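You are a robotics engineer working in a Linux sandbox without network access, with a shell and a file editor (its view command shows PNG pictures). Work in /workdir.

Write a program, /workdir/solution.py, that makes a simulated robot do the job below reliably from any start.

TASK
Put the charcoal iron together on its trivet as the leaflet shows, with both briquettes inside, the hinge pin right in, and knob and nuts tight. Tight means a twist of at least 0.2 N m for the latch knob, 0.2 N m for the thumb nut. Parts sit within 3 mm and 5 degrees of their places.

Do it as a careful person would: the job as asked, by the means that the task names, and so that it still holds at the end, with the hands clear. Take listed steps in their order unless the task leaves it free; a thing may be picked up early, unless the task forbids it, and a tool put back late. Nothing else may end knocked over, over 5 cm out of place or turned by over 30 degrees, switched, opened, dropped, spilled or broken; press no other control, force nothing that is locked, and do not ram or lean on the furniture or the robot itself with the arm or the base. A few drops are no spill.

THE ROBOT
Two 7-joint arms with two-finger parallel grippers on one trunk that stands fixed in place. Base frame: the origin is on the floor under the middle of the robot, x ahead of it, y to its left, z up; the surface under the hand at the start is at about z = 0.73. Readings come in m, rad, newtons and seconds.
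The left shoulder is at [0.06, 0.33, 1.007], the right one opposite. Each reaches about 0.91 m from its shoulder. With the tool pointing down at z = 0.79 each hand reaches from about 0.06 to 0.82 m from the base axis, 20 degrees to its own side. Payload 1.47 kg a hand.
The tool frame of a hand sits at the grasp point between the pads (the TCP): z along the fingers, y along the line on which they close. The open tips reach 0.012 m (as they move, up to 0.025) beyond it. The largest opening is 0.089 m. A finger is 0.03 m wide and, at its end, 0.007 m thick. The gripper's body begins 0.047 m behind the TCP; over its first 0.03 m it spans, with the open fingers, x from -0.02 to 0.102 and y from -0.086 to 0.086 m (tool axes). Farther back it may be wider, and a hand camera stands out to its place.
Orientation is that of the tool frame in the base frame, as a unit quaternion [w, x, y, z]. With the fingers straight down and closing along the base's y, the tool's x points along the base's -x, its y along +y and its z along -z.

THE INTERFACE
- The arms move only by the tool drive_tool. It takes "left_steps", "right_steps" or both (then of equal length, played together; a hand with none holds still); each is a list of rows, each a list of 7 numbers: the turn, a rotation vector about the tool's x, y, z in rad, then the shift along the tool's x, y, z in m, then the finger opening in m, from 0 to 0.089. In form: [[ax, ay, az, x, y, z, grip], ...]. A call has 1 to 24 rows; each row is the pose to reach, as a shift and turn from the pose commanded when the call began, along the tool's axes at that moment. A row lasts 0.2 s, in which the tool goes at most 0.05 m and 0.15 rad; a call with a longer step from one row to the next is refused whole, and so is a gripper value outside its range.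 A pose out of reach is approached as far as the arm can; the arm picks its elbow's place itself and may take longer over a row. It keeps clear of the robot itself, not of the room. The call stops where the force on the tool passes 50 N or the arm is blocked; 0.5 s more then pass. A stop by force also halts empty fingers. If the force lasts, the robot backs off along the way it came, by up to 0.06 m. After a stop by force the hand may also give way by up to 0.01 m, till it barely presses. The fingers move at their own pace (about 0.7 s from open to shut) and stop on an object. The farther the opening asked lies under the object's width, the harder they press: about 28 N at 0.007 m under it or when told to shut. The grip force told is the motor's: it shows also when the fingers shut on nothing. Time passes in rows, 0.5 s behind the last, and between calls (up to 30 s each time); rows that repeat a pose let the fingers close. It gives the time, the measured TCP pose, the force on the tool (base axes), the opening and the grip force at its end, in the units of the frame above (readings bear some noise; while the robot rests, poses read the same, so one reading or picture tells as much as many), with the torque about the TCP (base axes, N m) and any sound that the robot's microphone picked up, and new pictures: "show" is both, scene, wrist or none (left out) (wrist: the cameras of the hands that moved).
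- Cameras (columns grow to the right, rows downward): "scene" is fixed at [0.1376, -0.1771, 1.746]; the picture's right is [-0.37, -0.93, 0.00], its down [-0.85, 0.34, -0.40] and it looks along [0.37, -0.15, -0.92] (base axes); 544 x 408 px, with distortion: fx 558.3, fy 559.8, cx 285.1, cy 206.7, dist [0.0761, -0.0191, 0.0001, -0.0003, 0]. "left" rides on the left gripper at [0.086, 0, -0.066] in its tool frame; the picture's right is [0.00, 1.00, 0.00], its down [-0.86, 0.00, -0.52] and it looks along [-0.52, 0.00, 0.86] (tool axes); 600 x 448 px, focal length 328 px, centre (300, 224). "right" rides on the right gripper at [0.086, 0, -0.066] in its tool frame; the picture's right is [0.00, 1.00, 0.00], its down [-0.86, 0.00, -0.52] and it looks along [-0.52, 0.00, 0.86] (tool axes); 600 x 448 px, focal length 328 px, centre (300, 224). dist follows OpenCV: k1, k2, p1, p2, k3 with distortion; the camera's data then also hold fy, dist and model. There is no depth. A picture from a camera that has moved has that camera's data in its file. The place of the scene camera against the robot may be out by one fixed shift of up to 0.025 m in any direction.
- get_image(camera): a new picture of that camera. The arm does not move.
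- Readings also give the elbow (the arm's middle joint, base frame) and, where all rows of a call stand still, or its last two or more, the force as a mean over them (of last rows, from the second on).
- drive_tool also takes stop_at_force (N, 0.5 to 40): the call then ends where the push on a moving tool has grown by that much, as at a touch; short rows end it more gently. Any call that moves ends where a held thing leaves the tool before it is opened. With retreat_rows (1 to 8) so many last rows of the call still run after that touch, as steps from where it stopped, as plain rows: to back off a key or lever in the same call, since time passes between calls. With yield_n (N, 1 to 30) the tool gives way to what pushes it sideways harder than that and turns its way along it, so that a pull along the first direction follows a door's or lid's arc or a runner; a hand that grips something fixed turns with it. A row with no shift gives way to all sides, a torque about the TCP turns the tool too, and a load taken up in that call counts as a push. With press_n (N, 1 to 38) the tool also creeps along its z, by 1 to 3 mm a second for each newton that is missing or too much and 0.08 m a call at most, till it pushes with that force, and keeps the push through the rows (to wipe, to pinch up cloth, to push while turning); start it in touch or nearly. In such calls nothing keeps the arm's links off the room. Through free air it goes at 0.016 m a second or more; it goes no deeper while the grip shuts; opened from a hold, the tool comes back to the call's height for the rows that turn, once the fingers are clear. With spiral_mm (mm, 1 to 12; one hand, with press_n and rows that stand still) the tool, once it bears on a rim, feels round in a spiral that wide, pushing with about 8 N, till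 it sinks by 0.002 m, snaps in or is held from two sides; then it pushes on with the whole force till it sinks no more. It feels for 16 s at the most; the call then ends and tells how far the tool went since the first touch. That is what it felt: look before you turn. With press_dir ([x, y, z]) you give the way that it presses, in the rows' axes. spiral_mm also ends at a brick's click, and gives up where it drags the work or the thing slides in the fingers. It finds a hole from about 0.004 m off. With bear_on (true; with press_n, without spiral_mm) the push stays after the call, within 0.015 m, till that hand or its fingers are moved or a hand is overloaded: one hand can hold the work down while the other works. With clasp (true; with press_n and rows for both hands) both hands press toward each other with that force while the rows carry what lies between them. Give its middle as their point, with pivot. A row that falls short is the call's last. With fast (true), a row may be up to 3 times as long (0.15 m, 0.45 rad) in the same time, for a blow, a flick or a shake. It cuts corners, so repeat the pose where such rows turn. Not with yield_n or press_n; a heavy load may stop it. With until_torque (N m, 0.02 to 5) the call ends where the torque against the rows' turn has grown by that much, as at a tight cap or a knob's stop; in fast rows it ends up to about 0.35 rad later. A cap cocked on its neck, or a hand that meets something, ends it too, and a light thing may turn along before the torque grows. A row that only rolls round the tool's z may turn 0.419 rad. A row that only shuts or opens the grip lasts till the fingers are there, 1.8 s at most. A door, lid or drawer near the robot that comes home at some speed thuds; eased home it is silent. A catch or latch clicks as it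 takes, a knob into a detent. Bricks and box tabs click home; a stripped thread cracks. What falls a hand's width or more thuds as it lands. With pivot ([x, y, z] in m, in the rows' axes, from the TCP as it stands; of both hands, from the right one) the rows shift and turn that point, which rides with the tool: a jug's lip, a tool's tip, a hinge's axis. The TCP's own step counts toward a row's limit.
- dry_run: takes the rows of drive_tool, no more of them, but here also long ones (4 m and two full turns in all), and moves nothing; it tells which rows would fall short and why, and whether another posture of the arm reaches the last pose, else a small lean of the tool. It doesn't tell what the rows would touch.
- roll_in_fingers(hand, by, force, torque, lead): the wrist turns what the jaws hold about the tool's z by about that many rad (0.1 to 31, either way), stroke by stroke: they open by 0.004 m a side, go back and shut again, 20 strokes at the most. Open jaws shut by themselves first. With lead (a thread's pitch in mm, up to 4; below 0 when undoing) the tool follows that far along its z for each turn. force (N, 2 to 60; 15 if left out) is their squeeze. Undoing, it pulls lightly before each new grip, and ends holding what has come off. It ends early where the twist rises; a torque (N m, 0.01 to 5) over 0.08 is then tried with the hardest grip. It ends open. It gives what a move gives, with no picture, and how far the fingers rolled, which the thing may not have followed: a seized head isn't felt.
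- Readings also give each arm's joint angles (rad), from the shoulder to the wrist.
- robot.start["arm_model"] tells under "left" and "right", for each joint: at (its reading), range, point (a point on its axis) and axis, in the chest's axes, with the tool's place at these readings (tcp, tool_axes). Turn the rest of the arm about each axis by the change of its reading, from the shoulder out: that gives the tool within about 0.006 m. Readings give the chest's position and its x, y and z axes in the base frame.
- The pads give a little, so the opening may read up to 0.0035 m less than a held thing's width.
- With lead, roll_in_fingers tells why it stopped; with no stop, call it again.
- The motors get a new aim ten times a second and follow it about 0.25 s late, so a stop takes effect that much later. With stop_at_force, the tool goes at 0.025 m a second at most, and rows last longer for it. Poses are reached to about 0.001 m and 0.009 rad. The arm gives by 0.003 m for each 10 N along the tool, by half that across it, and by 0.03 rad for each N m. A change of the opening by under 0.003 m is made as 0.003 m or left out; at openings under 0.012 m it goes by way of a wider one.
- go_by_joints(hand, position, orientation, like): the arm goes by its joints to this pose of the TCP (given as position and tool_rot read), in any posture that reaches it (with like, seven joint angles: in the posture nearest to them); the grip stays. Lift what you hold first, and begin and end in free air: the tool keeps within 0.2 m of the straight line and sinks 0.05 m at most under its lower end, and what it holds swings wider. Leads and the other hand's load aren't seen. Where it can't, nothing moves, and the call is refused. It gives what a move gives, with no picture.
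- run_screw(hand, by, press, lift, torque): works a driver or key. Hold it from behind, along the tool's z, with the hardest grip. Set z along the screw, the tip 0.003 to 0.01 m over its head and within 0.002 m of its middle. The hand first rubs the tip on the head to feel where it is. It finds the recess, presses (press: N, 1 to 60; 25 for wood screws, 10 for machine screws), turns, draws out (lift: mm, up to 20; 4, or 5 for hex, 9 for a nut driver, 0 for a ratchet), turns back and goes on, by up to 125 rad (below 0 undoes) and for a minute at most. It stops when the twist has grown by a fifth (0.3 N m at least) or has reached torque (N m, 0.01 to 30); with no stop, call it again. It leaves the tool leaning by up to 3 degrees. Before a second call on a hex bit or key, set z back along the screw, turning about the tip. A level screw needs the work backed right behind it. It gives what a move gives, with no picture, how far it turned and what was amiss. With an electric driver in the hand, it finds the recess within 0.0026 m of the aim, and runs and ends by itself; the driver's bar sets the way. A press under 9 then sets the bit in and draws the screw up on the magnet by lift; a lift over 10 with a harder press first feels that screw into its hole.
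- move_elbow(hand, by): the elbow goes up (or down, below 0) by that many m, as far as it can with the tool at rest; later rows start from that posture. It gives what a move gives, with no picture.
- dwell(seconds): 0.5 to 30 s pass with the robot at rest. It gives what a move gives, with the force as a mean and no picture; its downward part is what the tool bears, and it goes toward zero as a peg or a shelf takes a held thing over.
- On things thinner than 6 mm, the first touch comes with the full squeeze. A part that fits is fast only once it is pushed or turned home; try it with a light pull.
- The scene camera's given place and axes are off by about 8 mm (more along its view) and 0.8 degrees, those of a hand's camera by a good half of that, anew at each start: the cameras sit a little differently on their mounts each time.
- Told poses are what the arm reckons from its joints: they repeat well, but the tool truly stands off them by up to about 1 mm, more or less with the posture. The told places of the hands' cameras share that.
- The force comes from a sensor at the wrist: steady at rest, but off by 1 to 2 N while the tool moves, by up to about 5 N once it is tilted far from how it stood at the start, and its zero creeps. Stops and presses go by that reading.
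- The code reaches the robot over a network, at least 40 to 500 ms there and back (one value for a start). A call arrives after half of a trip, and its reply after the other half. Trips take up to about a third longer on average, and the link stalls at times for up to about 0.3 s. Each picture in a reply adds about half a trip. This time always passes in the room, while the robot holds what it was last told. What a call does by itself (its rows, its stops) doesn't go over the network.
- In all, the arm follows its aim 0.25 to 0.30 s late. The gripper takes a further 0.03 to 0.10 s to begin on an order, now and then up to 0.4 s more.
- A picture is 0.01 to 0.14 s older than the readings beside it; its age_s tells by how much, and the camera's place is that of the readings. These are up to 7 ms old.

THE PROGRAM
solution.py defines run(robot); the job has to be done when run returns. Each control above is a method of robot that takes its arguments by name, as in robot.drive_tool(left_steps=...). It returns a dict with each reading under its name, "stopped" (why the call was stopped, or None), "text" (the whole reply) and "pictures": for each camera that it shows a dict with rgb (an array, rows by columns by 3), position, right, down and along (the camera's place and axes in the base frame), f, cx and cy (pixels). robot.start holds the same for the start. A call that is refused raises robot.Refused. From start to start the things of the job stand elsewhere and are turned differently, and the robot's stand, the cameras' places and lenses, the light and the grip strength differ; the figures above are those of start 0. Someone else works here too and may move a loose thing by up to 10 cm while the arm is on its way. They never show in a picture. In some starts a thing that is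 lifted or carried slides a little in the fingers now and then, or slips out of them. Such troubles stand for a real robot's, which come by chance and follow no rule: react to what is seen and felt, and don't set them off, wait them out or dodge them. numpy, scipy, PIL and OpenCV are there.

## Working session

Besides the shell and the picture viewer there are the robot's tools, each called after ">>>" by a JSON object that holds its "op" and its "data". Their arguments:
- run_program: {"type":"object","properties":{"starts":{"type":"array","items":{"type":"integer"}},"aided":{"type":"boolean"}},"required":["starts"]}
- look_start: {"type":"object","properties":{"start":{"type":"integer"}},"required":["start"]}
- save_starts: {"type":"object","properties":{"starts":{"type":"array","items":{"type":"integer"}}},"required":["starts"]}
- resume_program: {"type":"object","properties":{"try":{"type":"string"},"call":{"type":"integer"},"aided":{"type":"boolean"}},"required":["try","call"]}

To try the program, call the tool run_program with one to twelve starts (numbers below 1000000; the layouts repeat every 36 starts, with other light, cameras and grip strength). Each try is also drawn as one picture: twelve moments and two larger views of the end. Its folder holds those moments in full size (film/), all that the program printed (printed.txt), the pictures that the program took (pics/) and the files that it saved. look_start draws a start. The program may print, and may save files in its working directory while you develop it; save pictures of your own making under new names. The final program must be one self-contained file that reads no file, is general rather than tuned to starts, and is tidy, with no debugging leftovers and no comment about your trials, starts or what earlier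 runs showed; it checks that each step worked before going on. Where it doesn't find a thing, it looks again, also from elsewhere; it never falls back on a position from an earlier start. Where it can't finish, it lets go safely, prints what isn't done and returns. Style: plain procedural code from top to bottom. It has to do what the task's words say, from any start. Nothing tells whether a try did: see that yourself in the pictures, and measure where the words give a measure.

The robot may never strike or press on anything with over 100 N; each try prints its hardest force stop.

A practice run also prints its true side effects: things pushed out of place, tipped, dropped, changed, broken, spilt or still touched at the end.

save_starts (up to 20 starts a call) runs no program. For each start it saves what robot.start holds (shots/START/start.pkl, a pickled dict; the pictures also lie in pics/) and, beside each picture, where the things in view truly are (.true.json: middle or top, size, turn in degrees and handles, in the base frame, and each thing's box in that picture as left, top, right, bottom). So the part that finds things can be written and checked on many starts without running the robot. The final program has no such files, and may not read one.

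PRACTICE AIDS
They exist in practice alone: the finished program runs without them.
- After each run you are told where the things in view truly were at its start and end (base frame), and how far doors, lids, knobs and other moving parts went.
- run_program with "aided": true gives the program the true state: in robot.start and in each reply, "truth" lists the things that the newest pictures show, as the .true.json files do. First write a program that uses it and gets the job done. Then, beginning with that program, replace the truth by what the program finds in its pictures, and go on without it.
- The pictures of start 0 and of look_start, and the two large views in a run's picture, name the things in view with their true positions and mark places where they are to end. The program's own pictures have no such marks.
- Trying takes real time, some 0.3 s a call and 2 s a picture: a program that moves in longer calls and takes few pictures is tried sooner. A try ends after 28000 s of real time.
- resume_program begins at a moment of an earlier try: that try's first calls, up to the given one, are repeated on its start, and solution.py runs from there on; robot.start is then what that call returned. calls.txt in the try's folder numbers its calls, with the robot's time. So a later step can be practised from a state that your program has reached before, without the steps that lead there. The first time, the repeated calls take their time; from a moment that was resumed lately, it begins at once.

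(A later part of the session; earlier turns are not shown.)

>>> {"op": "run_program", "data": {"starts": [12,13,14,15,16,17], "aided": false}}

```text
start 12: the program ran to its end; ended at 1256 s after 615 calls; force stops 0; side effects: none; picture: runs/040_start12/film.png
truly, at the start (base frame, m): fire grate middle [0.582, -0.122, 0.754], turned 82.0 degrees; charcoal briquette middle [0.478, -0.14, 0.748], turned 81.0 degrees; charcoal briquette middle [0.443, -0.072, 0.748], turned 75.0 degrees; iron lid middle [0.713, -0.324, 0.783], turned -91.0 degrees; hinge pin middle [0.587, -0.62, 0.746], turned -90.0 degrees; handle pillar middle [0.699, -0.489, 0.758], turned -18.0 degrees; handle pillar middle [0.48, -0.441, 0.758], turned 23.0 degrees; wooden handle middle [0.398, -0.556, 0.743], turned 94.0 degrees; latch knob middle [0.566, -0.554, 0.753], turned -101.0 degrees; thumb nut middle [0.566, -0.496, 0.745], turned 59.0 degrees; thumb nut middle [0.516, -0.552, 0.745], turned -81.0 degrees; pressure screw middle [0.605, 0.015, 0.767], turned -90.0 degrees; wing nut middle [0.535, 0.045, 0.749], turned -90.0 degrees; crank middle [0.422, 0.08, 0.741], turned 0.0 degrees; wing nut middle [0.535, 0.13, 0.749], turned -90.0 degrees; thick washer middle [0.615, 0.085, 0.749], turned -90.0 degrees
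truly, at the end (base frame, m): fire grate middle [0.56, -0.336, 0.783], turned -91.0 degrees; charcoal briquette middle [0.559, -0.368, 0.788], turned -31.0 degrees; charcoal briquette middle [0.561, -0.287, 0.788], turned 29.0 degrees; iron lid middle [0.56, -0.343, 0.866], turned -91.0 degrees; hinge pin middle [0.554, -0.244, 0.822], turned -91.0 degrees; handle pillar middle [0.562, -0.28, 0.852], turned -85.0 degrees; handle pillar middle [0.56, -0.381, 0.852], turned 34.0 degrees; wooden handle middle [0.561, -0.33, 0.893], turned 89.0 degrees; latch knob middle [0.559, -0.426, 0.839], turned 168.0 degrees; thumb nut middle [0.561, -0.281, 0.913], turned 180.0 degrees; thumb nut middle [0.56, -0.381, 0.913], turned -8.0 degrees; charcoal iron body middle [0.56, -0.343, 0.791], turned -91.0 degrees; upper roller middle [0.424, 0.39, 0.759], turned 180.0 degrees; lower roller middle [0.504, 0.375, 0.759], turned 180.0 degrees; leaflet middle [0.903, -0.304, 0.863], turned -93.0 degrees
briquette: it isn't where it was
done

start 13: the program ran to its end; ended at 1329 s after 751 calls; force stops 0; side effects: none; picture: runs/040_start13/film.png
truly, at the start (base frame, m): fire grate middle [0.616, -0.039, 0.754], turned -81.0 degrees; charcoal briquette middle [0.416, 0.015, 0.748], turned 102.0 degrees; charcoal briquette middle [0.41, -0.087, 0.748], turned 101.0 degrees; iron lid middle [0.683, -0.264, 0.783], turned -96.0 degrees; hinge pin middle [0.588, -0.52, 0.746], turned -90.0 degrees; handle pillar middle [0.702, -0.482, 0.758], turned -108.0 degrees; handle pillar middle [0.435, -0.452, 0.758], turned 137.0 degrees; wooden handle middle [0.452, -0.21, 0.743], turned 62.0 degrees; latch knob middle [0.41, -0.579, 0.745], turned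 -155.0 degrees; thumb nut middle [0.56, -0.384, 0.745], turned -179.0 degrees; thumb nut middle [0.526, -0.45, 0.745], turned -52.0 degrees; pressure screw middle [0.605, 0.115, 0.767], turned -90.0 degrees; wing nut middle [0.535, 0.145, 0.749], turned -90.0 degrees; crank middle [0.422, 0.18, 0.741], turned 0.0 degrees; charcoal iron body middle [0.56, -0.243, 0.791], turned -90.0 degrees; spacer tube middle [0.68, 0.1, 0.764], turned -90.0 degrees
truly, at the end (base frame, m): fire grate middle [0.56, -0.235, 0.783], turned -90.0 degrees; charcoal briquette middle [0.56, -0.268, 0.788], turned 30.0 degrees; charcoal briquette middle [0.56, -0.186, 0.788], turned 30.0 degrees; iron lid middle [0.56, -0.243, 0.866], turned -90.0 degrees; hinge pin middle [0.552, -0.144, 0.822], turned -90.0 degrees; handle pillar middle [0.56, -0.28, 0.852], turned 172.0 degrees; handle pillar middle [0.56, -0.18, 0.852], turned 156.0 degrees; wooden handle middle [0.561, -0.23, 0.893], turned -90.0 degrees; latch knob middle [0.56, -0.326, 0.839], turned 52.0 degrees; thumb nut middle [0.56, -0.18, 0.913], turned -61.0 degrees; thumb nut middle [0.56, -0.28, 0.913], turned -5.0 degrees; charcoal iron body middle [0.56, -0.242, 0.791], turned -90.0 degrees; upper roller middle [0.424, 0.49, 0.759], turned -180.0 degrees; lower roller middle [0.504, 0.476, 0.759], turned -180.0 degrees; crank middle [0.422, 0.18, 0.741], turned 0.0 degrees; wing nut middle [0.535, 0.23, 0.749], turned -90.0 degrees
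lid: it slipped out of the fingers
handle: it isn't where it was
done

start 14: the program ran to its end; ended at 1304 s after 682 calls; force stops 0; side effects: none; picture: runs/040_start14/film.png
truly, at the start (base frame, m): fire grate middle [0.529, -0.087, 0.754], turned -165.0 degrees; charcoal briquette middle [0.358, -0.018, 0.748], turned 61.0 degrees; charcoal briquette middle [0.332, -0.113, 0.748], turned 152.0 degrees; iron lid middle [0.582, -0.29, 0.783], turned -91.0 degrees; hinge pin middle [0.487, -0.57, 0.746], turned -90.0 degrees; handle pillar middle [0.285, -0.39, 0.758], turned 41.0 degrees; handle pillar middle [0.342, -0.541, 0.758], turned -3.0 degrees; wooden handle middle [0.535, -0.625, 0.743], turned -9.0 degrees; latch knob middle [0.42, -0.495, 0.753], turned -112.0 degrees; thumb nut middle [0.437, -0.443, 0.745], turned 1.0 degrees; thumb nut middle [0.572, -0.462, 0.737], turned 110.0 degrees; charcoal iron body middle [0.46, -0.293, 0.791], turned -90.0 degrees; pressure screw middle [0.505, 0.065, 0.767], turned -90.0 degrees; wing nut middle [0.435, 0.095, 0.749], turned -90.0 degrees; spacer tube middle [0.58, 0.05, 0.764], turned -90.0 degrees; crank middle [0.322, 0.13, 0.741], turned 0.0 degrees
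truly, at the end (base frame, m): fire grate middle [0.461, -0.285, 0.783], turned -91.0 degrees; charcoal briquette middle [0.46, -0.318, 0.788], turned 30.0 degrees; charcoal briquette middle [0.46, -0.236, 0.788], turned 30.0 degrees; iron lid middle [0.46, -0.293, 0.866], turned -91.0 degrees; hinge pin middle [0.453, -0.194, 0.822], turned -91.0 degrees; handle pillar middle [0.459, -0.33, 0.852], turned 67.0 degrees; handle pillar middle [0.46, -0.23, 0.852], turned 20.0 degrees; wooden handle middle [0.461, -0.28, 0.893], turned -91.0 degrees; latch knob middle [0.459, -0.376, 0.839], turned -136.0 degrees; thumb nut middle [0.461, -0.23, 0.913], turned 0.0 degrees; thumb nut middle [0.46, -0.33, 0.913], turned -121.0 degrees; charcoal iron body middle [0.46, -0.292, 0.791], turned -90.0 degrees; upper roller middle [0.324, 0.44, 0.759], turned 180.0 degrees; lower roller middle [0.404, 0.425, 0.759], turned 180.0 degrees; wing nut middle [0.435, 0.18, 0.749], turned -90.0 degrees; thick washer middle [0.515, 0.195, 0.749], turned -90.0 degrees
done

start 15: the program ran to its end; ended at 1166 s after 673 calls; force stops 0; side effects: none; picture: runs/040_start15/film.png
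truly, at the start (base frame, m): fire grate middle [0.432, -0.037, 0.754], turned 93.0 degrees; charcoal briquette middle [0.282, 0.036, 0.748], turned -77.0 degrees; charcoal briquette middle [0.254, -0.158, 0.748], turned 160.0 degrees; iron lid middle [0.54, -0.243, 0.783], turned -90.0 degrees; hinge pin middle [0.437, -0.52, 0.746], turned -90.0 degrees; handle pillar middle [0.583, -0.385, 0.758], turned 44.0 degrees; handle pillar middle [0.307, -0.5, 0.758], turned 103.0 degrees; wooden handle middle [0.271, -0.29, 0.743], turned 66.0 degrees; latch knob middle [0.368, -0.501, 0.753], turned -136.0 degrees; thumb nut middle [0.548, -0.461, 0.737], turned 85.0 degrees; thumb nut middle [0.417, -0.465, 0.745], turned -83.0 degrees; pressure screw middle [0.455, 0.115, 0.767], turned -90.0 degrees; spacer tube middle [0.53, 0.1, 0.764], turned -90.0 degrees; spacer tube middle [0.53, 0.15, 0.764], turned -90.0 degrees; wing nut middle [0.385, 0.145, 0.749], turned -90.0 degrees; charcoal iron body middle [0.41, -0.243, 0.791], turned -90.0 degrees
truly, at the end (base frame, m): fire grate middle [0.41, -0.234, 0.783], turned -90.0 degrees; iron lid middle [0.41, -0.243, 0.866], turned -91.0 degrees; hinge pin middle [0.403, -0.144, 0.822], turned -90.0 degrees; handle pillar middle [0.41, -0.281, 0.852], turned -43.0 degrees; handle pillar middle [0.411, -0.18, 0.852], turned 112.0 degrees; wooden handle middle [0.411, -0.229, 0.893], turned -90.0 degrees; latch knob middle [0.41, -0.325, 0.839], turned 170.0 degrees; thumb nut middle [0.411, -0.18, 0.913], turned 59.0 degrees; thumb nut middle [0.41, -0.28, 0.913], turned -27.0 degrees; charcoal iron body middle [0.41, -0.242, 0.791], turned -90.0 degrees; wing nut middle [0.385, 0.23, 0.749], turned -90.0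 degrees; thick washer middle [0.465, 0.245, 0.749], turned -90.0 degrees; crank middle [0.272, 0.18, 0.741], turned 0.0 degrees; coil spring middle [0.53, 0.25, 0.753], turned -90.0 degrees; thick washer middle [0.465, 0.185, 0.749], turned -90.0 degrees; pressure screw middle [0.455, 0.115, 0.767], turned -90.0 degrees
done

start 16: the program ran to its end; ended at 1611 s after 834 calls; force stops 0; side effects: none; picture: runs/040_start16/film.png
truly, at the start (base frame, m): fire grate middle [0.43, -0.136, 0.754], turned -90.0 degrees; charcoal briquette middle [0.276, -0.067, 0.748], turned -66.0 degrees; charcoal briquette middle [0.262, -0.234, 0.748], turned -112.0 degrees; iron lid middle [0.555, -0.386, 0.783], turned -93.0 degrees; hinge pin middle [0.437, -0.62, 0.746], turned -90.0 degrees; handle pillar middle [0.533, -0.224, 0.758], turned -20.0 degrees; handle pillar middle [0.649, -0.46, 0.758], turned 22.0 degrees; wooden handle middle [0.28, -0.452, 0.743], turned 113.0 degrees; latch knob middle [0.363, -0.672, 0.741], turned -149.0 degrees; thumb nut middle [0.397, -0.556, 0.745], turned -172.0 degrees; thumb nut middle [0.5, -0.556, 0.737], turned 35.0 degrees; pressure screw middle [0.455, 0.015, 0.767], turned -90.0 degrees; spacer tube middle [0.53, 0.0, 0.764], turned -90.0 degrees; spacer tube middle [0.53, 0.05, 0.764], turned -90.0 degrees; thick washer middle [0.465, 0.085, 0.749], turned -90.0 degrees; wing nut middle [0.385, 0.045, 0.749], turned -90.0 degrees
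truly, at the end (base frame, m): fire grate middle [0.411, -0.335, 0.783], turned -90.0 degrees; iron lid middle [0.411, -0.343, 0.866], turned -90.0 degrees; hinge pin middle [0.403, -0.244, 0.822], turned -90.0 degrees; handle pillar middle [0.411, -0.38, 0.852], turned 22.0 degrees; handle pillar middle [0.412, -0.28, 0.852], turned -67.0 degrees; wooden handle middle [0.412, -0.33, 0.893], turned 90.0 degrees; latch knob middle [0.41, -0.426, 0.839], turned -11.0 degrees; thumb nut middle [0.411, -0.38, 0.913], turned -90.0 degrees; thumb nut middle [0.412, -0.28, 0.913], turned 86.0 degrees; charcoal iron body middle [0.411, -0.342, 0.791], turned -90.0 degrees; lower roller middle [0.354, 0.375, 0.759], turned 180.0 degrees; wing nut middle [0.385, 0.13, 0.749], turned -90.0 degrees; thick washer middle [0.465, 0.145, 0.749], turned -90.0 degrees; coil spring middle [0.53, 0.15, 0.753], turned -90.0 degrees; leaflet middle [0.76, -0.167, 0.863], turned -88.0 degrees
knob: what lies there is something else
knob: it isn't where it was
done

start 17: the program ran to its end; ended at 1266 s after 739 calls; force stops 0; side effects: none; picture: runs/040_start17/film.png
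truly, at the start (base frame, m): fire grate middle [0.593, -0.001, 0.754], turned 165.0 degrees; charcoal briquette middle [0.439, 0.077, 0.748], turned 88.0 degrees; charcoal briquette middle [0.447, -0.134, 0.748], turned -128.0 degrees; iron lid middle [0.69, -0.193, 0.783], turned -90.0 degrees; hinge pin middle [0.587, -0.47, 0.746], turned -90.0 degrees; handle pillar middle [0.701, -0.395, 0.758], turned -96.0 degrees; handle pillar middle [0.673, -0.335, 0.758], turned 32.0 degrees; wooden handle middle [0.423, -0.366, 0.743], turned -101.0 degrees; latch knob middle [0.4, -0.522, 0.745], turned -121.0 degrees; thumb nut middle [0.567, -0.367, 0.745], turned -122.0 degrees; thumb nut middle [0.481, -0.311, 0.737], turned 9.0 degrees; charcoal iron body middle [0.56, -0.193, 0.791], turned -90.0 degrees; pressure screw middle [0.605, 0.165, 0.767], turned -90.0 degrees; wing nut middle [0.535, 0.195, 0.749], turned -90.0 degrees; crank middle [0.422, 0.23, 0.741], turned 0.0 degrees; spacer tube middle [0.68, 0.15, 0.764], turned -90.0 degrees
truly, at the end (base frame, m): fire grate middle [0.56, -0.186, 0.783], turned -91.0 degrees; charcoal briquette middle [0.56, -0.136, 0.788], turned 30.0 degrees; charcoal briquette middle [0.559, -0.218, 0.788], turned -150.0 degrees; iron lid middle [0.56, -0.193, 0.866], turned -91.0 degrees; handle pillar middle [0.561, -0.131, 0.852], turned 177.0 degrees; handle pillar middle [0.559, -0.231, 0.852], turned -23.0 degrees; wooden handle middle [0.559, -0.18, 0.893], turned 89.0 degrees; latch knob middle [0.559, -0.276, 0.839], turned 50.0 degrees; thumb nut middle [0.559, -0.231, 0.913], turned -53.0 degrees; thumb nut middle [0.561, -0.131, 0.913], turned 72.0 degrees; charcoal iron body middle [0.56, -0.193,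 0.791], turned -90.0 degrees; crank middle [0.422, 0.23, 0.741], turned 0.0 degrees; leaflet middle [0.9, -0.162, 0.863], turned -95.0 degrees; wing nut middle [0.535, 0.28, 0.749], turned -90.0 degrees; wing nut middle [0.535, 0.195, 0.749], turned -90.0 degrees; thick washer middle [0.615, 0.295, 0.749], turned -90.0 degrees
done
```

```bash
cd /workdir; cp -r src tmp/src_040; for s in 12 13 14 15 16 17; do echo "== $s"; grep -h "turn_home\|lower ->\|LEANT\|ASTRAY\|STOPPED\|RESTORED\|strokes" runs/040_start$s/trace.txt | cut -c12-130 | tr '\n' ';' | sed 's/turn_home -> //g; s/lower -> /L/g'; echo; done; grep -A50 '==== 5 knob' runs/040_start16/trace.txt | cut -c1-170; sed -n 1,16p runs/040_start16/trace.txt
```

```text
== 12
L0.2;L0.5;L0.6;L0.2;yaw 48 rest -0.01: 0.16 0.14 0.08 0.08;yaw 90 rest -0.02: 0.16 0.14 0.08 0.08 0.29 0.32;L-0.5;L-0.5;L-0.6;yaw 222 rest -0.02: 0.24 0.31;yaw 212 rest -0.02: 0.26 0.31;
== 13
L0.1;L0.5;L0.7;L0.1;yaw 49 rest 0.01: 0.19 0.15 0.06 0.09;yaw 93 rest 0.00: 0.19 0.15 0.06 0.09 0.28 0.35;L0.0;L-0.2;L-0.3;yaw 170 rest 0.01: 0.15 0.25 0.19 0.23 0.23 0.19 0.10 0.10 0.13 0.02 0.03 0.14 0.23 0.14 0.19 0.24 0.19 0.;yaw 214 rest 0.01: 0.25 0.25 0.09 0.21 0.17 0.32;
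== 14
L0.4;L0.9;L0.6;L0.5;yaw 56 rest 0.01: 0.30 0.35;L-0.3;L0.3;ASTRAY [ 2.1  0.1 -6.1] [ 0.   0.4 -0. ] [-59.3  40.   40.5 108.5 -66.2  53.1  29.9];L23.8;yaw 108 rest 0.00: 0.23 0.21 0.28 0.30;yaw 221 rest 0.00: 0.23 0.21 0.28 0.30 0.22 0.33;yaw 190 rest 0.01: 0.20 0.18 0.26 0.12 0.18 0.11 0.05 0.03 0.01 0.13 0.24 0.32;
== 15
L0.5;L0.8;L0.6;L0.0;yaw 50 rest -0.01: 0.24 0.29 0.25 0.20 0.21 0.17;yaw 50 rest 0.00: 0.24 0.29 0.25 0.20 0.21 0.17 0.28 0.19 0.20 0.17;yaw 49 rest 0.00: 0.24 0.29 0.25 0.20 0.21 0.17 0.28 0.19 0.20 0.17 0.29 0.20 0.22 0.12;yaw 69 rest -0.01: 0.24 0.29 0.25 0.20 0.21 0.17 0.28 0.19 0.20 0.17 0.29 0.20 0.22 0.12 0.29 0.25 0.15 0.;L0.1;L-0.4;L-0.4;yaw 191 rest 0.01: 0.11 0.08 0.16 0.29 0.23 0.26 0.18 0.16 0.14 0.10 0.07 0.00 0.07 0.13 0.34;yaw 109 rest 0.01: 0.23 0.19 0.23 0.30;yaw 114 rest 0.00: 0.23 0.19 0.23 0.30 0.27 0.20 0.16 0.13 -0.02 -0.04 0.09 0.14 0.20 0.27 0.21 0.23 0.21 ;
== 16
L0.1;L0.4;L1.0;L0.1;yaw 49 rest 0.02: 0.27 0.23 0.25 0.20 0.16;yaw 48 rest 0.01: 0.27 0.23 0.25 0.20 0.16 0.27 0.20 0.17 0.15 0.11 0.08 -0.01 0.11 0.21 0.28 0.26 0.16 0.;yaw 85 rest 0.01: 0.27 0.23 0.25 0.20 0.16 0.27 0.20 0.17 0.15 0.11 0.08 -0.01 0.11 0.21 0.28 0.26 0.16 0.;L-0.3;L-1.2;L-0.1;yaw 217 rest 0.02: 0.25 0.30 0.34;yaw 193 rest 0.00: 0.11 0.10 0.21 0.26 0.26 0.22 0.16 0.14 0.09 0.12 0.08 0.03 0.15 0.32;
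== 17
L0.0;L0.7;L0.7;L0.4;LEANT the right forearm leant on something, up to 5 N;LEANT the right forearm leant on something, up to 12 N;yaw 90 rest 0.00: 0.33;L-0.0;L0.4;ASTRAY [-0.2 -0.6 -4.7] [-0.  -0.2 -0.2] [  3.4  13.6  14.4 110.1  -3.7  56.8 109.7];L-0.5;yaw 203 rest -0.02: 0.07 0.02 0.09 0.14 0.18 0.18 0.17 0.25 0.28 0.27 0.36;yaw 109 rest 0.00: 0.20 0.20 0.23 0.24;yaw 176 rest 0.00: 0.20 0.20 0.23 0.24 0.18 0.21 0.11 0.14 0.10 -0.09 0.07 0.06 0.30 0.27 0.25 0.17 0.20 0;
 208   417 carry_out ==== 5 knob
 208   417 plan_grip -> knob tool [465.9 144.4 758. ] y264.9 t8.9 w40 hold [ 0.   0.  27.9] lean 0.0 side 0.0
 211   424 sight -> [459.9 147.  736. ] y-0.6 t15.8 s0.27 
 214   428 sight -> [465.4 144.2 736.6] y-3.4 t0.0 s0.21 
 214   428 plan_grip -> knob tool [465.9 148.9 759.8] y85.7 t16.9 w40 hold [ 0.  -0.  29.9] lean 0.0 side -0.0
 217   440 sight -> [465.8 143.4 734.6] y-0.5 t8.5 s0.28 
 219   443 sight -> [466.9 143.7 734.3] y3.0 t10.4 s0.18 
 219   443 plan_grip -> knob tool [451.5 144.9 761.4] y170.5 t56.6 w40 hold [ 2.2  0.  14.2] lean 125.0 side 0.0
 222   456 sight -> [464.6 143.2 755.2] y18.8 t166.5 s0.21 
 225   461 sight -> [465.1 143.5 755.5] y19.3 t168.1 s0.21 
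 225   461 plan_grip -> knob tool [464.1 143.7 762.3] y155.2 t5.6 w40 hold [ 0.  -0.  27.9] lean 0.0 side -0.0
 228   472 sight -> [464.7 144.8 735.9] y9.1 t0.0 s0.20 
 230   474 sight -> [464.7 144.7 736. ] y9.1 t0.0 s0.22 
 230   474 reconsider SETBACK what lies there is something else
 230   474 search for knob
 244   527 ELBOW now 66
 246   531 ELBOW now 43
 270   564 search -> knob [ 362.5 -677.1  737.4] y64.4 t64.2 s0.60  lacking: 
 270   564 plan_grip -> knob tool [ 359.7 -659.3  760.6] y84.9 t56.3 w40 hold [-9.6  0.  27.8] lean 8.0 side 0.0
 274   598 sight -> [ 363.6 -678.2  736.4] y64.2 t58.0 s0.53 
 278   604 sight -> [ 363.1 -676.7  739. ] y67.2 t56.8 s0.49 
 278   604 reconsider -> [ 362.3 -660.   748.2] y65.9 t122.4 s0.88 
 278   604 plan_grip -> knob tool [ 357.8 -675.2  762.1] y265.0 t17.5 w40 hold [18.1  0.  10.8] lean 135.0 side 0.0
 283   618 sight -> [ 362.4 -659.8  747.9] y64.4 t121.6 s0.67 
 286   622 sight -> [ 362.3 -659.7  747.9] y64.9 t121.6 s0.61 
 286   622 reconsider -> [ 362.3 -659.7  747.9] y64.9 t121.6 s0.83 
 288   631 sight -> [ 362.3 -659.5  747.9] y65.7 t121.4 s0.78 
 293   640 pick_up -> w26.5 hold [18.   0.  10.7] lean 135.0 side 0.0
 294   641 measure_hold -> [17.7 -0.  10.2] lean 135.2 side -0.0 s0.95 
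 294   641 set_down start
 300   663 feel -> 8.2 F [-0.4  1.2 -0.1]
 301   664 let_go F [-0.3  1.3 -0.1] T 0.09
 303   667 plan_grip -> knob tool [ 460.4 -135.5  757.6] y150.0 t55.0 w40 hold [-0.3  0.  30.1] lean 35.0 side 0.0
 307   674 sight SETBACK it isn't where it was
 307   674 search for knob
 322   694 search -> knob [ 473.6 -161.8  741.6] y56.0 t90.9 s0.66  lacking: 
 322   694 plan_grip -> knob tool [ 452.1 -155.   762.2] y150.2 t57.0 w40 hold [-5.3  0.  30.1] lean 35.0 side 0.0
 325   719 sight -> [ 474.5 -162.9  741.2] y64.8 t88.7 s0.69 
 328   725 sight -> [ 474.5 -162.7  741.2] y66.4 t88.5 s0.71 
 328   725 reconsider -> [ 474.5 -162.7  741.2] y66.4 t88.5 s0.72 
 330   732 sight -> [ 474.5 -162.7  741.2] y65.3 t88.8 s0.56 
 334   740 pick_up -> w26.5 hold [-5.2  0.  30.1] lean 35.0 side 0.0
 335   741 measure_hold -> [-5.7  0.  30.3] lean 35.5 side -0.0 s0.60 
 335   741 set_down start
 342   761 feel -> 8.3 F [ 0.3  0.8 -1.2]
 343   762 let_go F [ 0.7  0.7 -0.6] T -0.05
 345   765 plan_grip -> knob tool [ 442.8 -136.   756.4] y180.0 t0.0 w40 hold [ 0.   0.  27.9] lean 0.0 side 0.0
 347   771 sight -> [ 445.  -134.1  728.6] y-88.1 t0.0 s0.90 
 350   775 sight -> [ 445.  -134.   728.7] y-88.0 t0.0 s0.96 
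 350   775 reconsider -> [ 445.  -134.   728.7] y-88.0 t0.0 s0.95 
 352   783 sight -> [ 445.1 -133.9  728.8] y-88.2 t0.0 s1.13 
  48    85 take_stock -> table 728.5 side -703 clar 1.00 mount [-0.3  0.1 -5. ] [ 0.1 -0.1  0. ]
      body [ 410.  -254.7  745.5] y-90.0 t0.0 1.02
      trivet [ 410.  -254.7  745.5] y-90.0 t0.0 0.00
      grate [ 430.1 -135.3  729.1] y-90.1 t0.0 1.12
      board [ 415.1 -564.7  727.9] y-0.1 t0.0 1.06
      handle [ 280.5 -451.3  728.3] y113.4 t0.0 0.81
      lid [ 559.6 -297.6  728.7] y-92.9 t0.0 0.72
      nut [ 499.7 -555.5  727.9] y-0.2 t0.0 1.07
      pillar [ 649.3 -459.5  728.3] y-5.2 t0.0 1.05
      briquette [ 262.4 -233.   728.7] y7.8 t0.0 0.96
      briquette [276.4 -66.8 729.1] y54.0 t0.0 0.93
      pillar [ 533.7 -223.5  728.8] y-1.1 t0.0 0.90
      nut [ 397.  -555.5  736.5] y3.6 t0.0 0.87
      pin [ 422.8 -619.7  744.1] y-1.5 t0.0 0.78
      knob [464.6 148.5 730.4] y-5.1 t8.9 0.43
  48    85 carry_out ==== 0 grate
```

View /workdir/runs/040_start17/film.png

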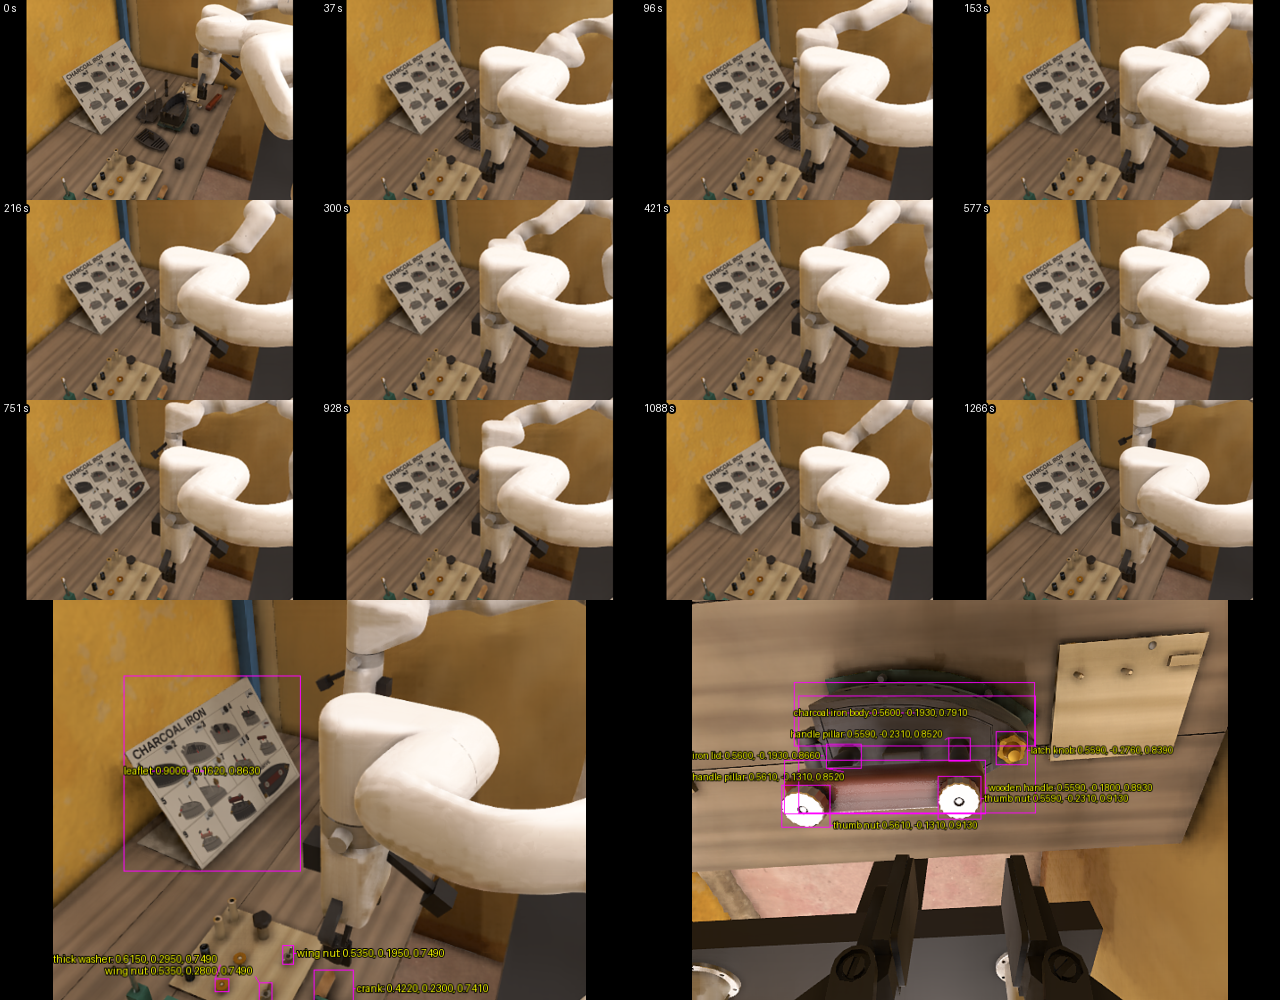

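```bash
cd /workdir && grep -B8 -A6 LEANT runs/040_start17/trace.txt | cut -c1-170; head -1 runs/040_start17/trace.txt; n=$(grep -m1 LEANT runs/040_start17/trace.txt | awk '{print $1}'); sed -n "$((n-8)),$((n+8))p" runs/040_start17/moves.txt | cut -c1-230; echo; n=$(grep -m1 'lower -> 23.8' runs/040_start14/trace.txt | awk '{print $1}'); sed -n "$((n-33)),$((n+12))p" runs/040_start14/moves.txt | cut -c1-135; grep -A22 '==== 8' runs/040_start14/trace.txt | cut -c1-150
```

```text
 203   361 work_in -> short 0.0 calls 3 moved [30.4 -0.   0. ]
 210   378 feel -> 4.7 F [-0.4 -0.6 -0.1]
 212   381 feel -> 4.6 F [-0.7 -0.6  0. ]
 213   382 carry_out ==== 5 knob
 213   382 plan_grip -> knob tool [ 400.  -519.7  758.1] y270.0 t8.0 w40 hold [ 1.4  0.  29.8] lean 8.0 side 0.0
 219   392 sight -> [ 400.  -522.5  729.1] y28.6 t0.0 s0.95 
 223   396 sight -> [ 399.9 -522.6  729. ] y29.1 t0.0 s1.02 
 225   400 sight -> [ 399.9 -522.5  729. ] y29.4 t0.0 s1.01 
 228   407 LEANT the right forearm leant on something, up to 5 N
 229   409 LEANT the right forearm leant on something, up to 12 N
 229   409 pick_up -> w26.3 hold [ 1.6  0.  29.6] lean 8.0 side 0.0
 230   410 measure_hold -> [ 1.4  0.1 29.6] lean 7.6 side -0.0 s0.53 
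 230   410 set_down start
 241   431 feel -> 6.3 F [-0.2 -0.4 -0.3]
 242   432 let_go F [-0.3 -0.5 -0.7] T 0.0
 244   435 plan_grip -> knob tool [486.6  -9.  756.9] y210.0 t0.0 w40 hold [ 0.   0.  27.9] lean 0.0 side 0.0
  40    81 take_stock -> table 729.0 side -553 clar 1.00 mount [ 0.1 -7.7 -6.3] [ 0.2 -0.1 -0.2]
220 393.1 fetch/approach/travel 3 [ 417.2 -506.1  855.7] y269.3 t7.9 F [-0.1 -0.4 -0.3] T [0.05, -0.02, 0.01] w39.6 0.0 el-6/219 j-36,-5,13,144,-10,39,-105 
221 394.0 fetch/approach/travel 1 [ 400.8 -506.9  849.8] y268.8 t7.9 F [ 0.  -0.4 -0.1] T [0.06, 0.01, 0.0] w39.6 0.1 el-8/224 j-37,-7,12,147,-10,37,-106 
222 395.1 fetch/approach/travel/feel/move 2 [ 400.8 -507.   847.9] y268.8 t7.9 F [ 0.1 -0.4 -0.1] T [0.06, 0.0, 0.0] w39.6 0.0 el-7/223 j-37,-7,12,147,-10,37,-106 
223 396.0 fetch/approach/take_view 1 [ 400.9 -507.   848. ] y268.8 t7.9 F [ 0.2 -0.5 -0.1] T [0.07, 0.01, 0.0] w39.6 0.0 el-7/223 j-37,-7,12,147,-10,37,-106 
224 399.3 fetch/approach/feel/move 12 [ 400.  -514.3  797.9] y268.7 t8.4 F [ 0.  -0.3 -0.2] T [0.05, -0.01, 0.0] w39.6 0.2 el4/195 j-38,2,11,149,-17,27,-100 
225 400.4 fetch/approach/take_view 1 [ 400.2 -514.2  798.1] y268.8 t8.4 F [ 0.  -0.3 -0.2] T [0.05, 0.0, 0.01] w39.6 0.0 el4/195 j-38,1,11,149,-17,27,-100 
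226 401.9 fetch/approach/move 2 [ 400.1 -515.8  790.1] y269.3 t8.4 F [-0.1 -0.4 -0.2] T [0.06, -0.02, 0.01] w39.6 0.0 el6/190 j-38,3,11,149,-19,26,-100 
227 404.9 fetch/approach/feel/move 12 [ 400.3 -520.   758.5] y269.3 t8.4 F [-0.1 -0.3  0. ] T [0.05, -0.02, 0.01] w39.6 0.1 el20/164 j-43,10,14,148,-28,21,-93 
228 406.7 fetch/pick_up/set_grip 3 [ 400.5 -519.6  758.7] y269.3 t7.8 F [ 0.2 -0.7  0.8] T [0.07, -0.02, 0.01] w26.3 28.0 el20/164 j-44,10,14,148,-26,21,-94 the right forearm leant on something, up to 5 N
229 408.6 fetch/pick_up/feel/move 6 [ 400.3 -519.9  778.9] y269.3 t7.8 F [ 0.  -0.3 -1. ] T [0.04, -0.01, 0.0] w26.3 27.8 el13/178 j-44,6,16,148,-21,25,-98 the right forearm leant on something, up to 12 N
230 409.5 fetch/take_view 1 [ 400.2 -519.9  778.7] y269.3 t7.8 F [ 0.1 -0.2 -1. ] T [0.03, 0.0, 0.0] w26.3 28.0 el13/178 j-44,6,16,148,-21,25,-98 
231 411.6 fetch/set_down/travel 2 [ 399.9 -516.1  828.9] y269.3 t7.9 F [ 0.  -0.3 -0.7] T [0.05, -0.01, 0.01] w26.3 27.6 el-4/213 j-44,-4,18,148,-11,33,-106 
232 412.9 fetch/set_down/travel 3 [ 407.4 -477.1  853.3] y261.9 t7.2 F [-0.2 -0.5 -0.8] T [0.09, -0.03, 0.01] w26.3 27.8 el-15/234 j-40,-9,20,147,-6,39,-97 
233 414.4 fetch/set_down/travel 4 [ 422.  -391.8  854.1] y247.4 t6.4 F [ 0.  -0.6 -0.8] T [0.09, -0.02, 0.0] w26.3 27.4 el-23/245 j-35,-9,28,146,-3,43,-72 
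234 416.1 fetch/set_down/travel 5 [ 440.9 -285.6  853.8] y228.6 t5.4 F [-0.3 -0.5 -0.9] T [0.08, -0.05, 0.0] w26.3 28.1 el-13/241 j-29,-4,37,140,-1,47,-40 
235 417.8 fetch/set_down/travel 5 [ 455.8 -200.   893.4] y213.6 t5.8 F [-0.4 -0.3 -1. ] T [0.05, -0.07, 0.0] w26.3 27.7 el-3/242 j-24,-1,43,129,-1,57,-14 
236 419.5 fetch/set_down/travel 5 [474.5 -94.3 891.1] y194.9 t6.4 F [-0.4 -0.5 -0.8] T [0.08, -0.08, 0.0] w26.3 28.0 el52/229 j-16,16,48,115,-11,61,23 

431 838.6 slip_on/find_hole/hover/travel/feel/move 2 [ 460.1 -279.3  958.8] y89.4 t0.2 F [-0.8 -0.1 -0.4] T [0.02, -0.1, 0.01] w27.9 28
432 839.6 slip_on/find_hole/hover/take_view 1 [ 460.1 -279.3  959. ] y89.4 t0.2 F [-0.9 -0.1 -0.5] T [0.02, -0.11, 0.01] w27.9 28.1 el-
433 841.3 slip_on/find_hole/work_in/move 2 [ 459.6 -278.6  951.8] y89.8 t0.2 F [-0.6 -0.2 -0.6] T [0.04, -0.07, 0.02] w27.9 27.8 el-70/
434 846.0 slip_on/find_hole/work_in/move 20 [ 459.6 -278.5  944.3] y89.8 t0.2 F [-0.7 -0.2 -0.4] T [0.05, -0.08, 0.01] w27.9 28.1 el-68
435 847.2 slip_on/find_hole/work_in/move 2 [ 459.4 -278.6  943.9] y89.4 t0.2 F [-0.7 -0.1 -0.3] T [0.02, -0.08, 0.01] w27.9 28.3 el-68/
436 848.4 slip_on/lower/work_in/move 2 [ 459.5 -278.6  943.9] y89.4 t0.2 F [-0.7 -0.1 -0.2] T [0.02, -0.08, 0.01] w27.9 27.4 el-68/390 
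437 850.5 slip_on/lower/work_in/move 17 [ 460.3 -278.6  934.5] y89.4 t0.3 F [-0.9 -0.5  0.9] T [0.1, -0.06, 0.04] w27.9 28.1 el-64/387 
438 851.5 slip_on/lower/work_in/shift/move 1 [ 459.4 -278.4  935.8] y89.2 t0.5 F [-0.9 -2.1 -1.1] T [-0.04, -0.06, 0.03] w27.9 27.8 el-
439 852.7 slip_on/lower/work_in/move 2 [ 459.7 -278.6  937.8] y89.8 t0.2 F [-0.9 -0.8 -0.6] T [0.03, -0.09, 0.03] w27.9 27.5 el-67/389 
440 854.3 slip_on/lower/work_in/move 14 [ 459.8 -278.6  934.1] y89.8 t0.2 F [-0.9 -0.4  0.9] T [0.09, -0.12, 0.01] w27.9 27.2 el-66/388
441 855.2 slip_on/lower/work_in/shift/move 1 [ 459.6 -278.8  936.8] y89.8 t0.2 F [-0.8  0.  -0.6] T [0.0, -0.11, 0.02] w27.9 27.5 el-67
442 856.4 slip_on/lower/work_in/move 2 [ 460.1 -278.6  936.5] y89.4 t0.5 F [-1.2 -2.6 -0.2] T [-0.04, -0.08, 0.04] w27.9 27.6 el-65/388
443 857.9 slip_on/lower/work_in/move 14 [ 460.4 -278.7  934. ] y89.4 t0.3 F [-0.9 -0.6  0.2] T [0.04, -0.09, 0.02] w27.9 28.0 el-63/386
444 858.9 slip_on/lower/work_in/shift/move 1 [ 459.6 -278.5  935.8] y89.2 t0.4 F [-0.7 -3.5 -1.7] T [-0.09, -0.08, 0.01] w27.9 27.7 el-
445 860.1 slip_on/lower/work_in/move 2 [ 459.7 -278.8  936.5] y89.4 t0.3 F [-0.7 -0.6 -0.8] T [-0.01, -0.07, 0.01] w27.9 27.7 el-65/388
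446 861.7 slip_on/lower/work_in/move 14 [ 460.  -278.7  934.2] y89.8 t0.1 F [-1.  -0.4  0.3] T [0.05, -0.1, 0.02] w27.9 27.6 el-63/386 
447 862.6 slip_on/lower/work_in/shift/move 1 [ 459.8 -278.6  936.7] y89.8 t0.2 F [-0.9 -0.7 -0.7] T [0.0, -0.12, 0.02] w27.9 28.0 el-65
448 863.8 slip_on/lower/work_in/move 2 [ 459.4 -278.5  936.8] y89.2 t0.3 F [-0.1 -2.6 -0.5] T [-0.01, -0.14, -0.03] w27.9 28.1 el-66/38
449 865.4 slip_on/lower/work_in/move 14 [ 459.  -278.6  934. ] y89.4 t0.2 F [ 0.5 -2.9 -0.2] T [0.01, -0.16, 0.04] w27.9 28.5 el-64/387
450 866.3 slip_on/lower/work_in/shift/move 1 [ 458.8 -278.5  935.2] y89.4 t0.2 F [ 1.8 -2.8 -2.5] T [-0.02, -0.19, 0.04] w27.9 28.0 el-
451 867.5 slip_on/lower/work_in/move 2 [ 460.  -278.6  936. ] y89.4 t0.4 F [-1.6 -3.  -1. ] T [-0.07, -0.09, 0.03] w27.9 27.9 el-64/387
452 869.0 slip_on/lower/work_in/move 14 [ 460.4 -278.4  933.7] y89.4 t0.3 F [-0.8 -1.2  0.6] T [0.09, -0.11, 0.0] w27.9 27.8 el-62/386 
453 870.0 slip_on/lower/work_in/shift/move 1 [ 460.  -278.5  935.2] y89.2 t0.4 F [-0.9 -3.3 -1.4] T [-0.08, -0.1, 0.0] w27.9 27.6 el-63
454 871.1 slip_on/lower/work_in/move 2 [ 459.5 -278.6  936.9] y89.4 t0.3 F [-0.7 -1.1 -0.3] T [0.02, -0.11, 0.02] w27.9 28.0 el-65/388 
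455 872.7 slip_on/lower/work_in/move 14 [ 459.8 -278.7  933.9] y89.9 t0.3 F [-0.8 -0.5  0.1] T [0.0, -0.13, 0.02] w27.9 28.2 el-63/386 
456 873.7 slip_on/lower/work_in/shift/move 1 [ 459.4 -278.5  936.2] y89.8 t0.3 F [-0.8 -0.7 -0.7] T [0.05, -0.1, 0.01] w27.9 28.0 el-64
457 874.8 slip_on/lower/work_in/move 2 [ 459.3 -278.5  936.1] y89.2 t0.3 F [-0.8 -4.6 -0.4] T [-0.02, -0.12, 0.07] w27.9 28.1 el-65/388
458 876.4 slip_on/lower/work_in/move 14 [ 459.4 -278.5  933.9] y89.2 t0.3 F [-0.1 -2.5 -0.3] T [-0.01, -0.12, -0.01] w27.9 28.8 el-63/3
459 877.4 slip_on/lower/work_in/shift/move 1 [ 458.8 -278.4  934.8] y89.4 t0.3 F [ 1.3 -5.1 -3. ] T [-0.05, -0.15, 0.11] w27.9 27.6 el-
460 878.5 slip_on/lower/work_in/move 2 [ 460.2 -278.5  937.2] y89.4 t0.4 F [-1.1 -3.1 -1.2] T [-0.02, -0.08, 0.02] w27.9 28.2 el-64/387
461 880.1 slip_on/lower/work_in/move 14 [ 461.  -278.3  934.1] y89.4 t0.2 F [-0.9 -0.8  0. ] T [0.03, -0.1, 0.02] w27.9 28.2 el-61/384 
462 881.1 slip_on/lower/work_in/shift/move 1 [ 460.4 -278.5  935.4] y89.4 t0.2 F [-1.6 -2.3 -0.9] T [-0.03, -0.12, 0.04] w27.9 28.1 el-
463 883.0 slip_on/lower/feel/move 20 [ 460.8 -278.6  934. ] y89.4 t0.1 F [-1.1 -1.  -0.5] T [-0.01, -0.1, -0.01] w27.9 27.8 el-61/385 j
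464 884.5 slip_on/lower/feel/move 20 [ 460.7 -278.6  934. ] y89.4 t0.1 F [-0.6 -0.6  0.2] T [0.01, -0.09, 0.03] w27.9 27.7 el-61/385 j-
465 886.1 slip_on/let_go/set_grip 3 [ 460.7 -278.6  934. ] y89.4 t0.1 F [-0.9  0.   0. ] T [-0.01, -0.11, 0.01] w40.0 0.1 el-61/385 j-4
466 887.3 slip_on/let_go/back_off/move 2 [ 460.8 -277.7  944. ] y89.5 t0.3 F [-0.7 -0.3 -0.2] T [0.06, -0.09, 0.02] w40.0 0.1 el-64/386
467 888.6 slip_on/shift/move 3 [ 460.8 -277.6  960.8] y89.5 t0.3 F [-0.7  0.  -0.2] T [0.0, -0.09, 0.01] w40.0 0.0 el-67/390 j-43,-18,4
468 890.0 slip_on/move 3 [ 460.4 -279.4  961.5] y89.5 t0.3 F [-0.8  0.   0. ] T [-0.01, -0.1, 0.0] w13.3 0.0 el-68/390 j-43,-18,47,130,
469 892.1 slip_on/feel/move 19 [ 460.5 -279.5  955.2] y89.5 t0.3 F [-0.8 -0.2  0.6] T [-0.03, -0.06, 0.02] w13.3 0.2 el-66/388 j-43,-17
470 893.6 slip_on/feel/move 16 [ 460.5 -279.4  955.2] y89.5 t0.1 F [-0.7 -0.2  0.2] T [0.01, -0.07, 0.02] w13.3 0.1 el-66/388 j-43,-17,
471 894.8 slip_on/shift/move 2 [ 460.4 -279.7  969.7] y89.5 t0.1 F [-0.8  0.   0. ] T [0.01, -0.11, 0.02] w13.3 0.2 el-70/392 j-43,-19,
472 897.8 slip_on/feel/move 20 [ 460.2 -279.6  955.1] y89.5 t0.1 F [-0.7  0.   0.2] T [0.01, -0.09, 0.01] w13.3 0.1 el-65/388 j-43,-17,
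473 899.3 slip_on/feel/move 16 [ 459.8 -279.7  954.7] y89.5 t0.1 F [-0.9  0.1 -0.1] T [0.0, -0.12, 0.02] w13.3 0.1 el-65/388 j-43,-17,4
474 900.5 slip_on/shift/move 2 [ 459.9 -279.8  969.9] y89.5 t0.1 F [-0.6  0.1  0. ] T [-0.01, -0.08, 0.01] w13.3 0.1 el-69/390 j-43,-19
475 905.2 slip_on/feel/move 20 [ 459.5 -279.8  931.3] y89.5 t0.1 F [-0.9 -0.1  0.3] T [0.02, -0.12, 0.02] w13.3 0.0 el-58/381 j-43,-15,
476 906.7 slip_on/feel/move 4 [ 460.7 -279.6  931.2] y89.5 t0.1 F [-1.  -0.1  0.3] T [0.02, -0.13, 0.01] w13.3 0.1 el-57/380 j-43,-15,4
 378   735 carry_out ==== 8 handle
 378   735 plan_grip -> handle tool [ 542.1 -616.8  762.4] y170.6 t24.0 w36 hold [-6.  -5.3 34.6] lean 0.0 side 23.3
 382   744 sight -> [ 535.  -625.4  728.9] y170.9 t0.0 s1.06 
 386   750 sight -> [ 535.2 -624.6  729.5] y171.1 t0.0 s1.08 
 388   754 sight -> [ 535.1 -624.7  729.3] y171.1 t0.0 s1.02 
 392   762 feel -> 1.6 F [-0.4 -0.8  1.5]
 393   763 ASTRAY [ 2.1  0.1 -6.1] [ 0.   0.4 -0. ] [-59.3  40.   40.5 108.5 -66.2  53.1  29.9]
 395   766 pick_up -> w27.9 hold [-6.1 -5.3 33.3] lean 0.0 side 23.3
 396   767 measure_hold -> [-9.2 -5.3 45.6] lean -2.3 side 23.3 s0.38 
 396   767 set_down start
 397   770 ELBOW now 61
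 406   790 feel -> 12.2 F [-0.1 -1.   1.9]
 407   792 let_go F [-0.2 -0.9  0.6] T 0.0
 409   795 plan_grip -> handle tool [400.1 -49.  760.3] y150.0 t0.0 w36 hold [ 0.   0.  31.8] lean 0.0 side 0.0
 411   799 sight -> [398.2 -56.2 728.8] y153.3 t0.0 s1.00 
 413   802 sight -> [397.9 -56.4 728.3] y153.2 t0.0 s1.06 
 413   802 reconsider -> [397.9 -56.4 728.3] y153.2 t0.0 s1.03 
 413   802 plan_grip -> handle tool [397.9 -56.4 760.1] y153.2 t0.0 w36 hold [ 0.   0.  31.8] lean 0.0 side 0.0
 415   807 sight -> [398.1 -56.4 728.5] y153.3 t0.0 s0.95 
 417   810 sight -> [398.1 -56.4 728.4] y153.2 t0.0 s0.97 
 417   810 reconsider -> [398.1 -56.4 728.4] y153.2 t0.0 s0.99 
 419   816 sight -> [398.1 -56.4 728.3] y153.2 t0.0 s0.80 
 423   824 pick_up -> w27.9 hold [ 0.1  0.  31.9] lean 0.0 side 0.0
```

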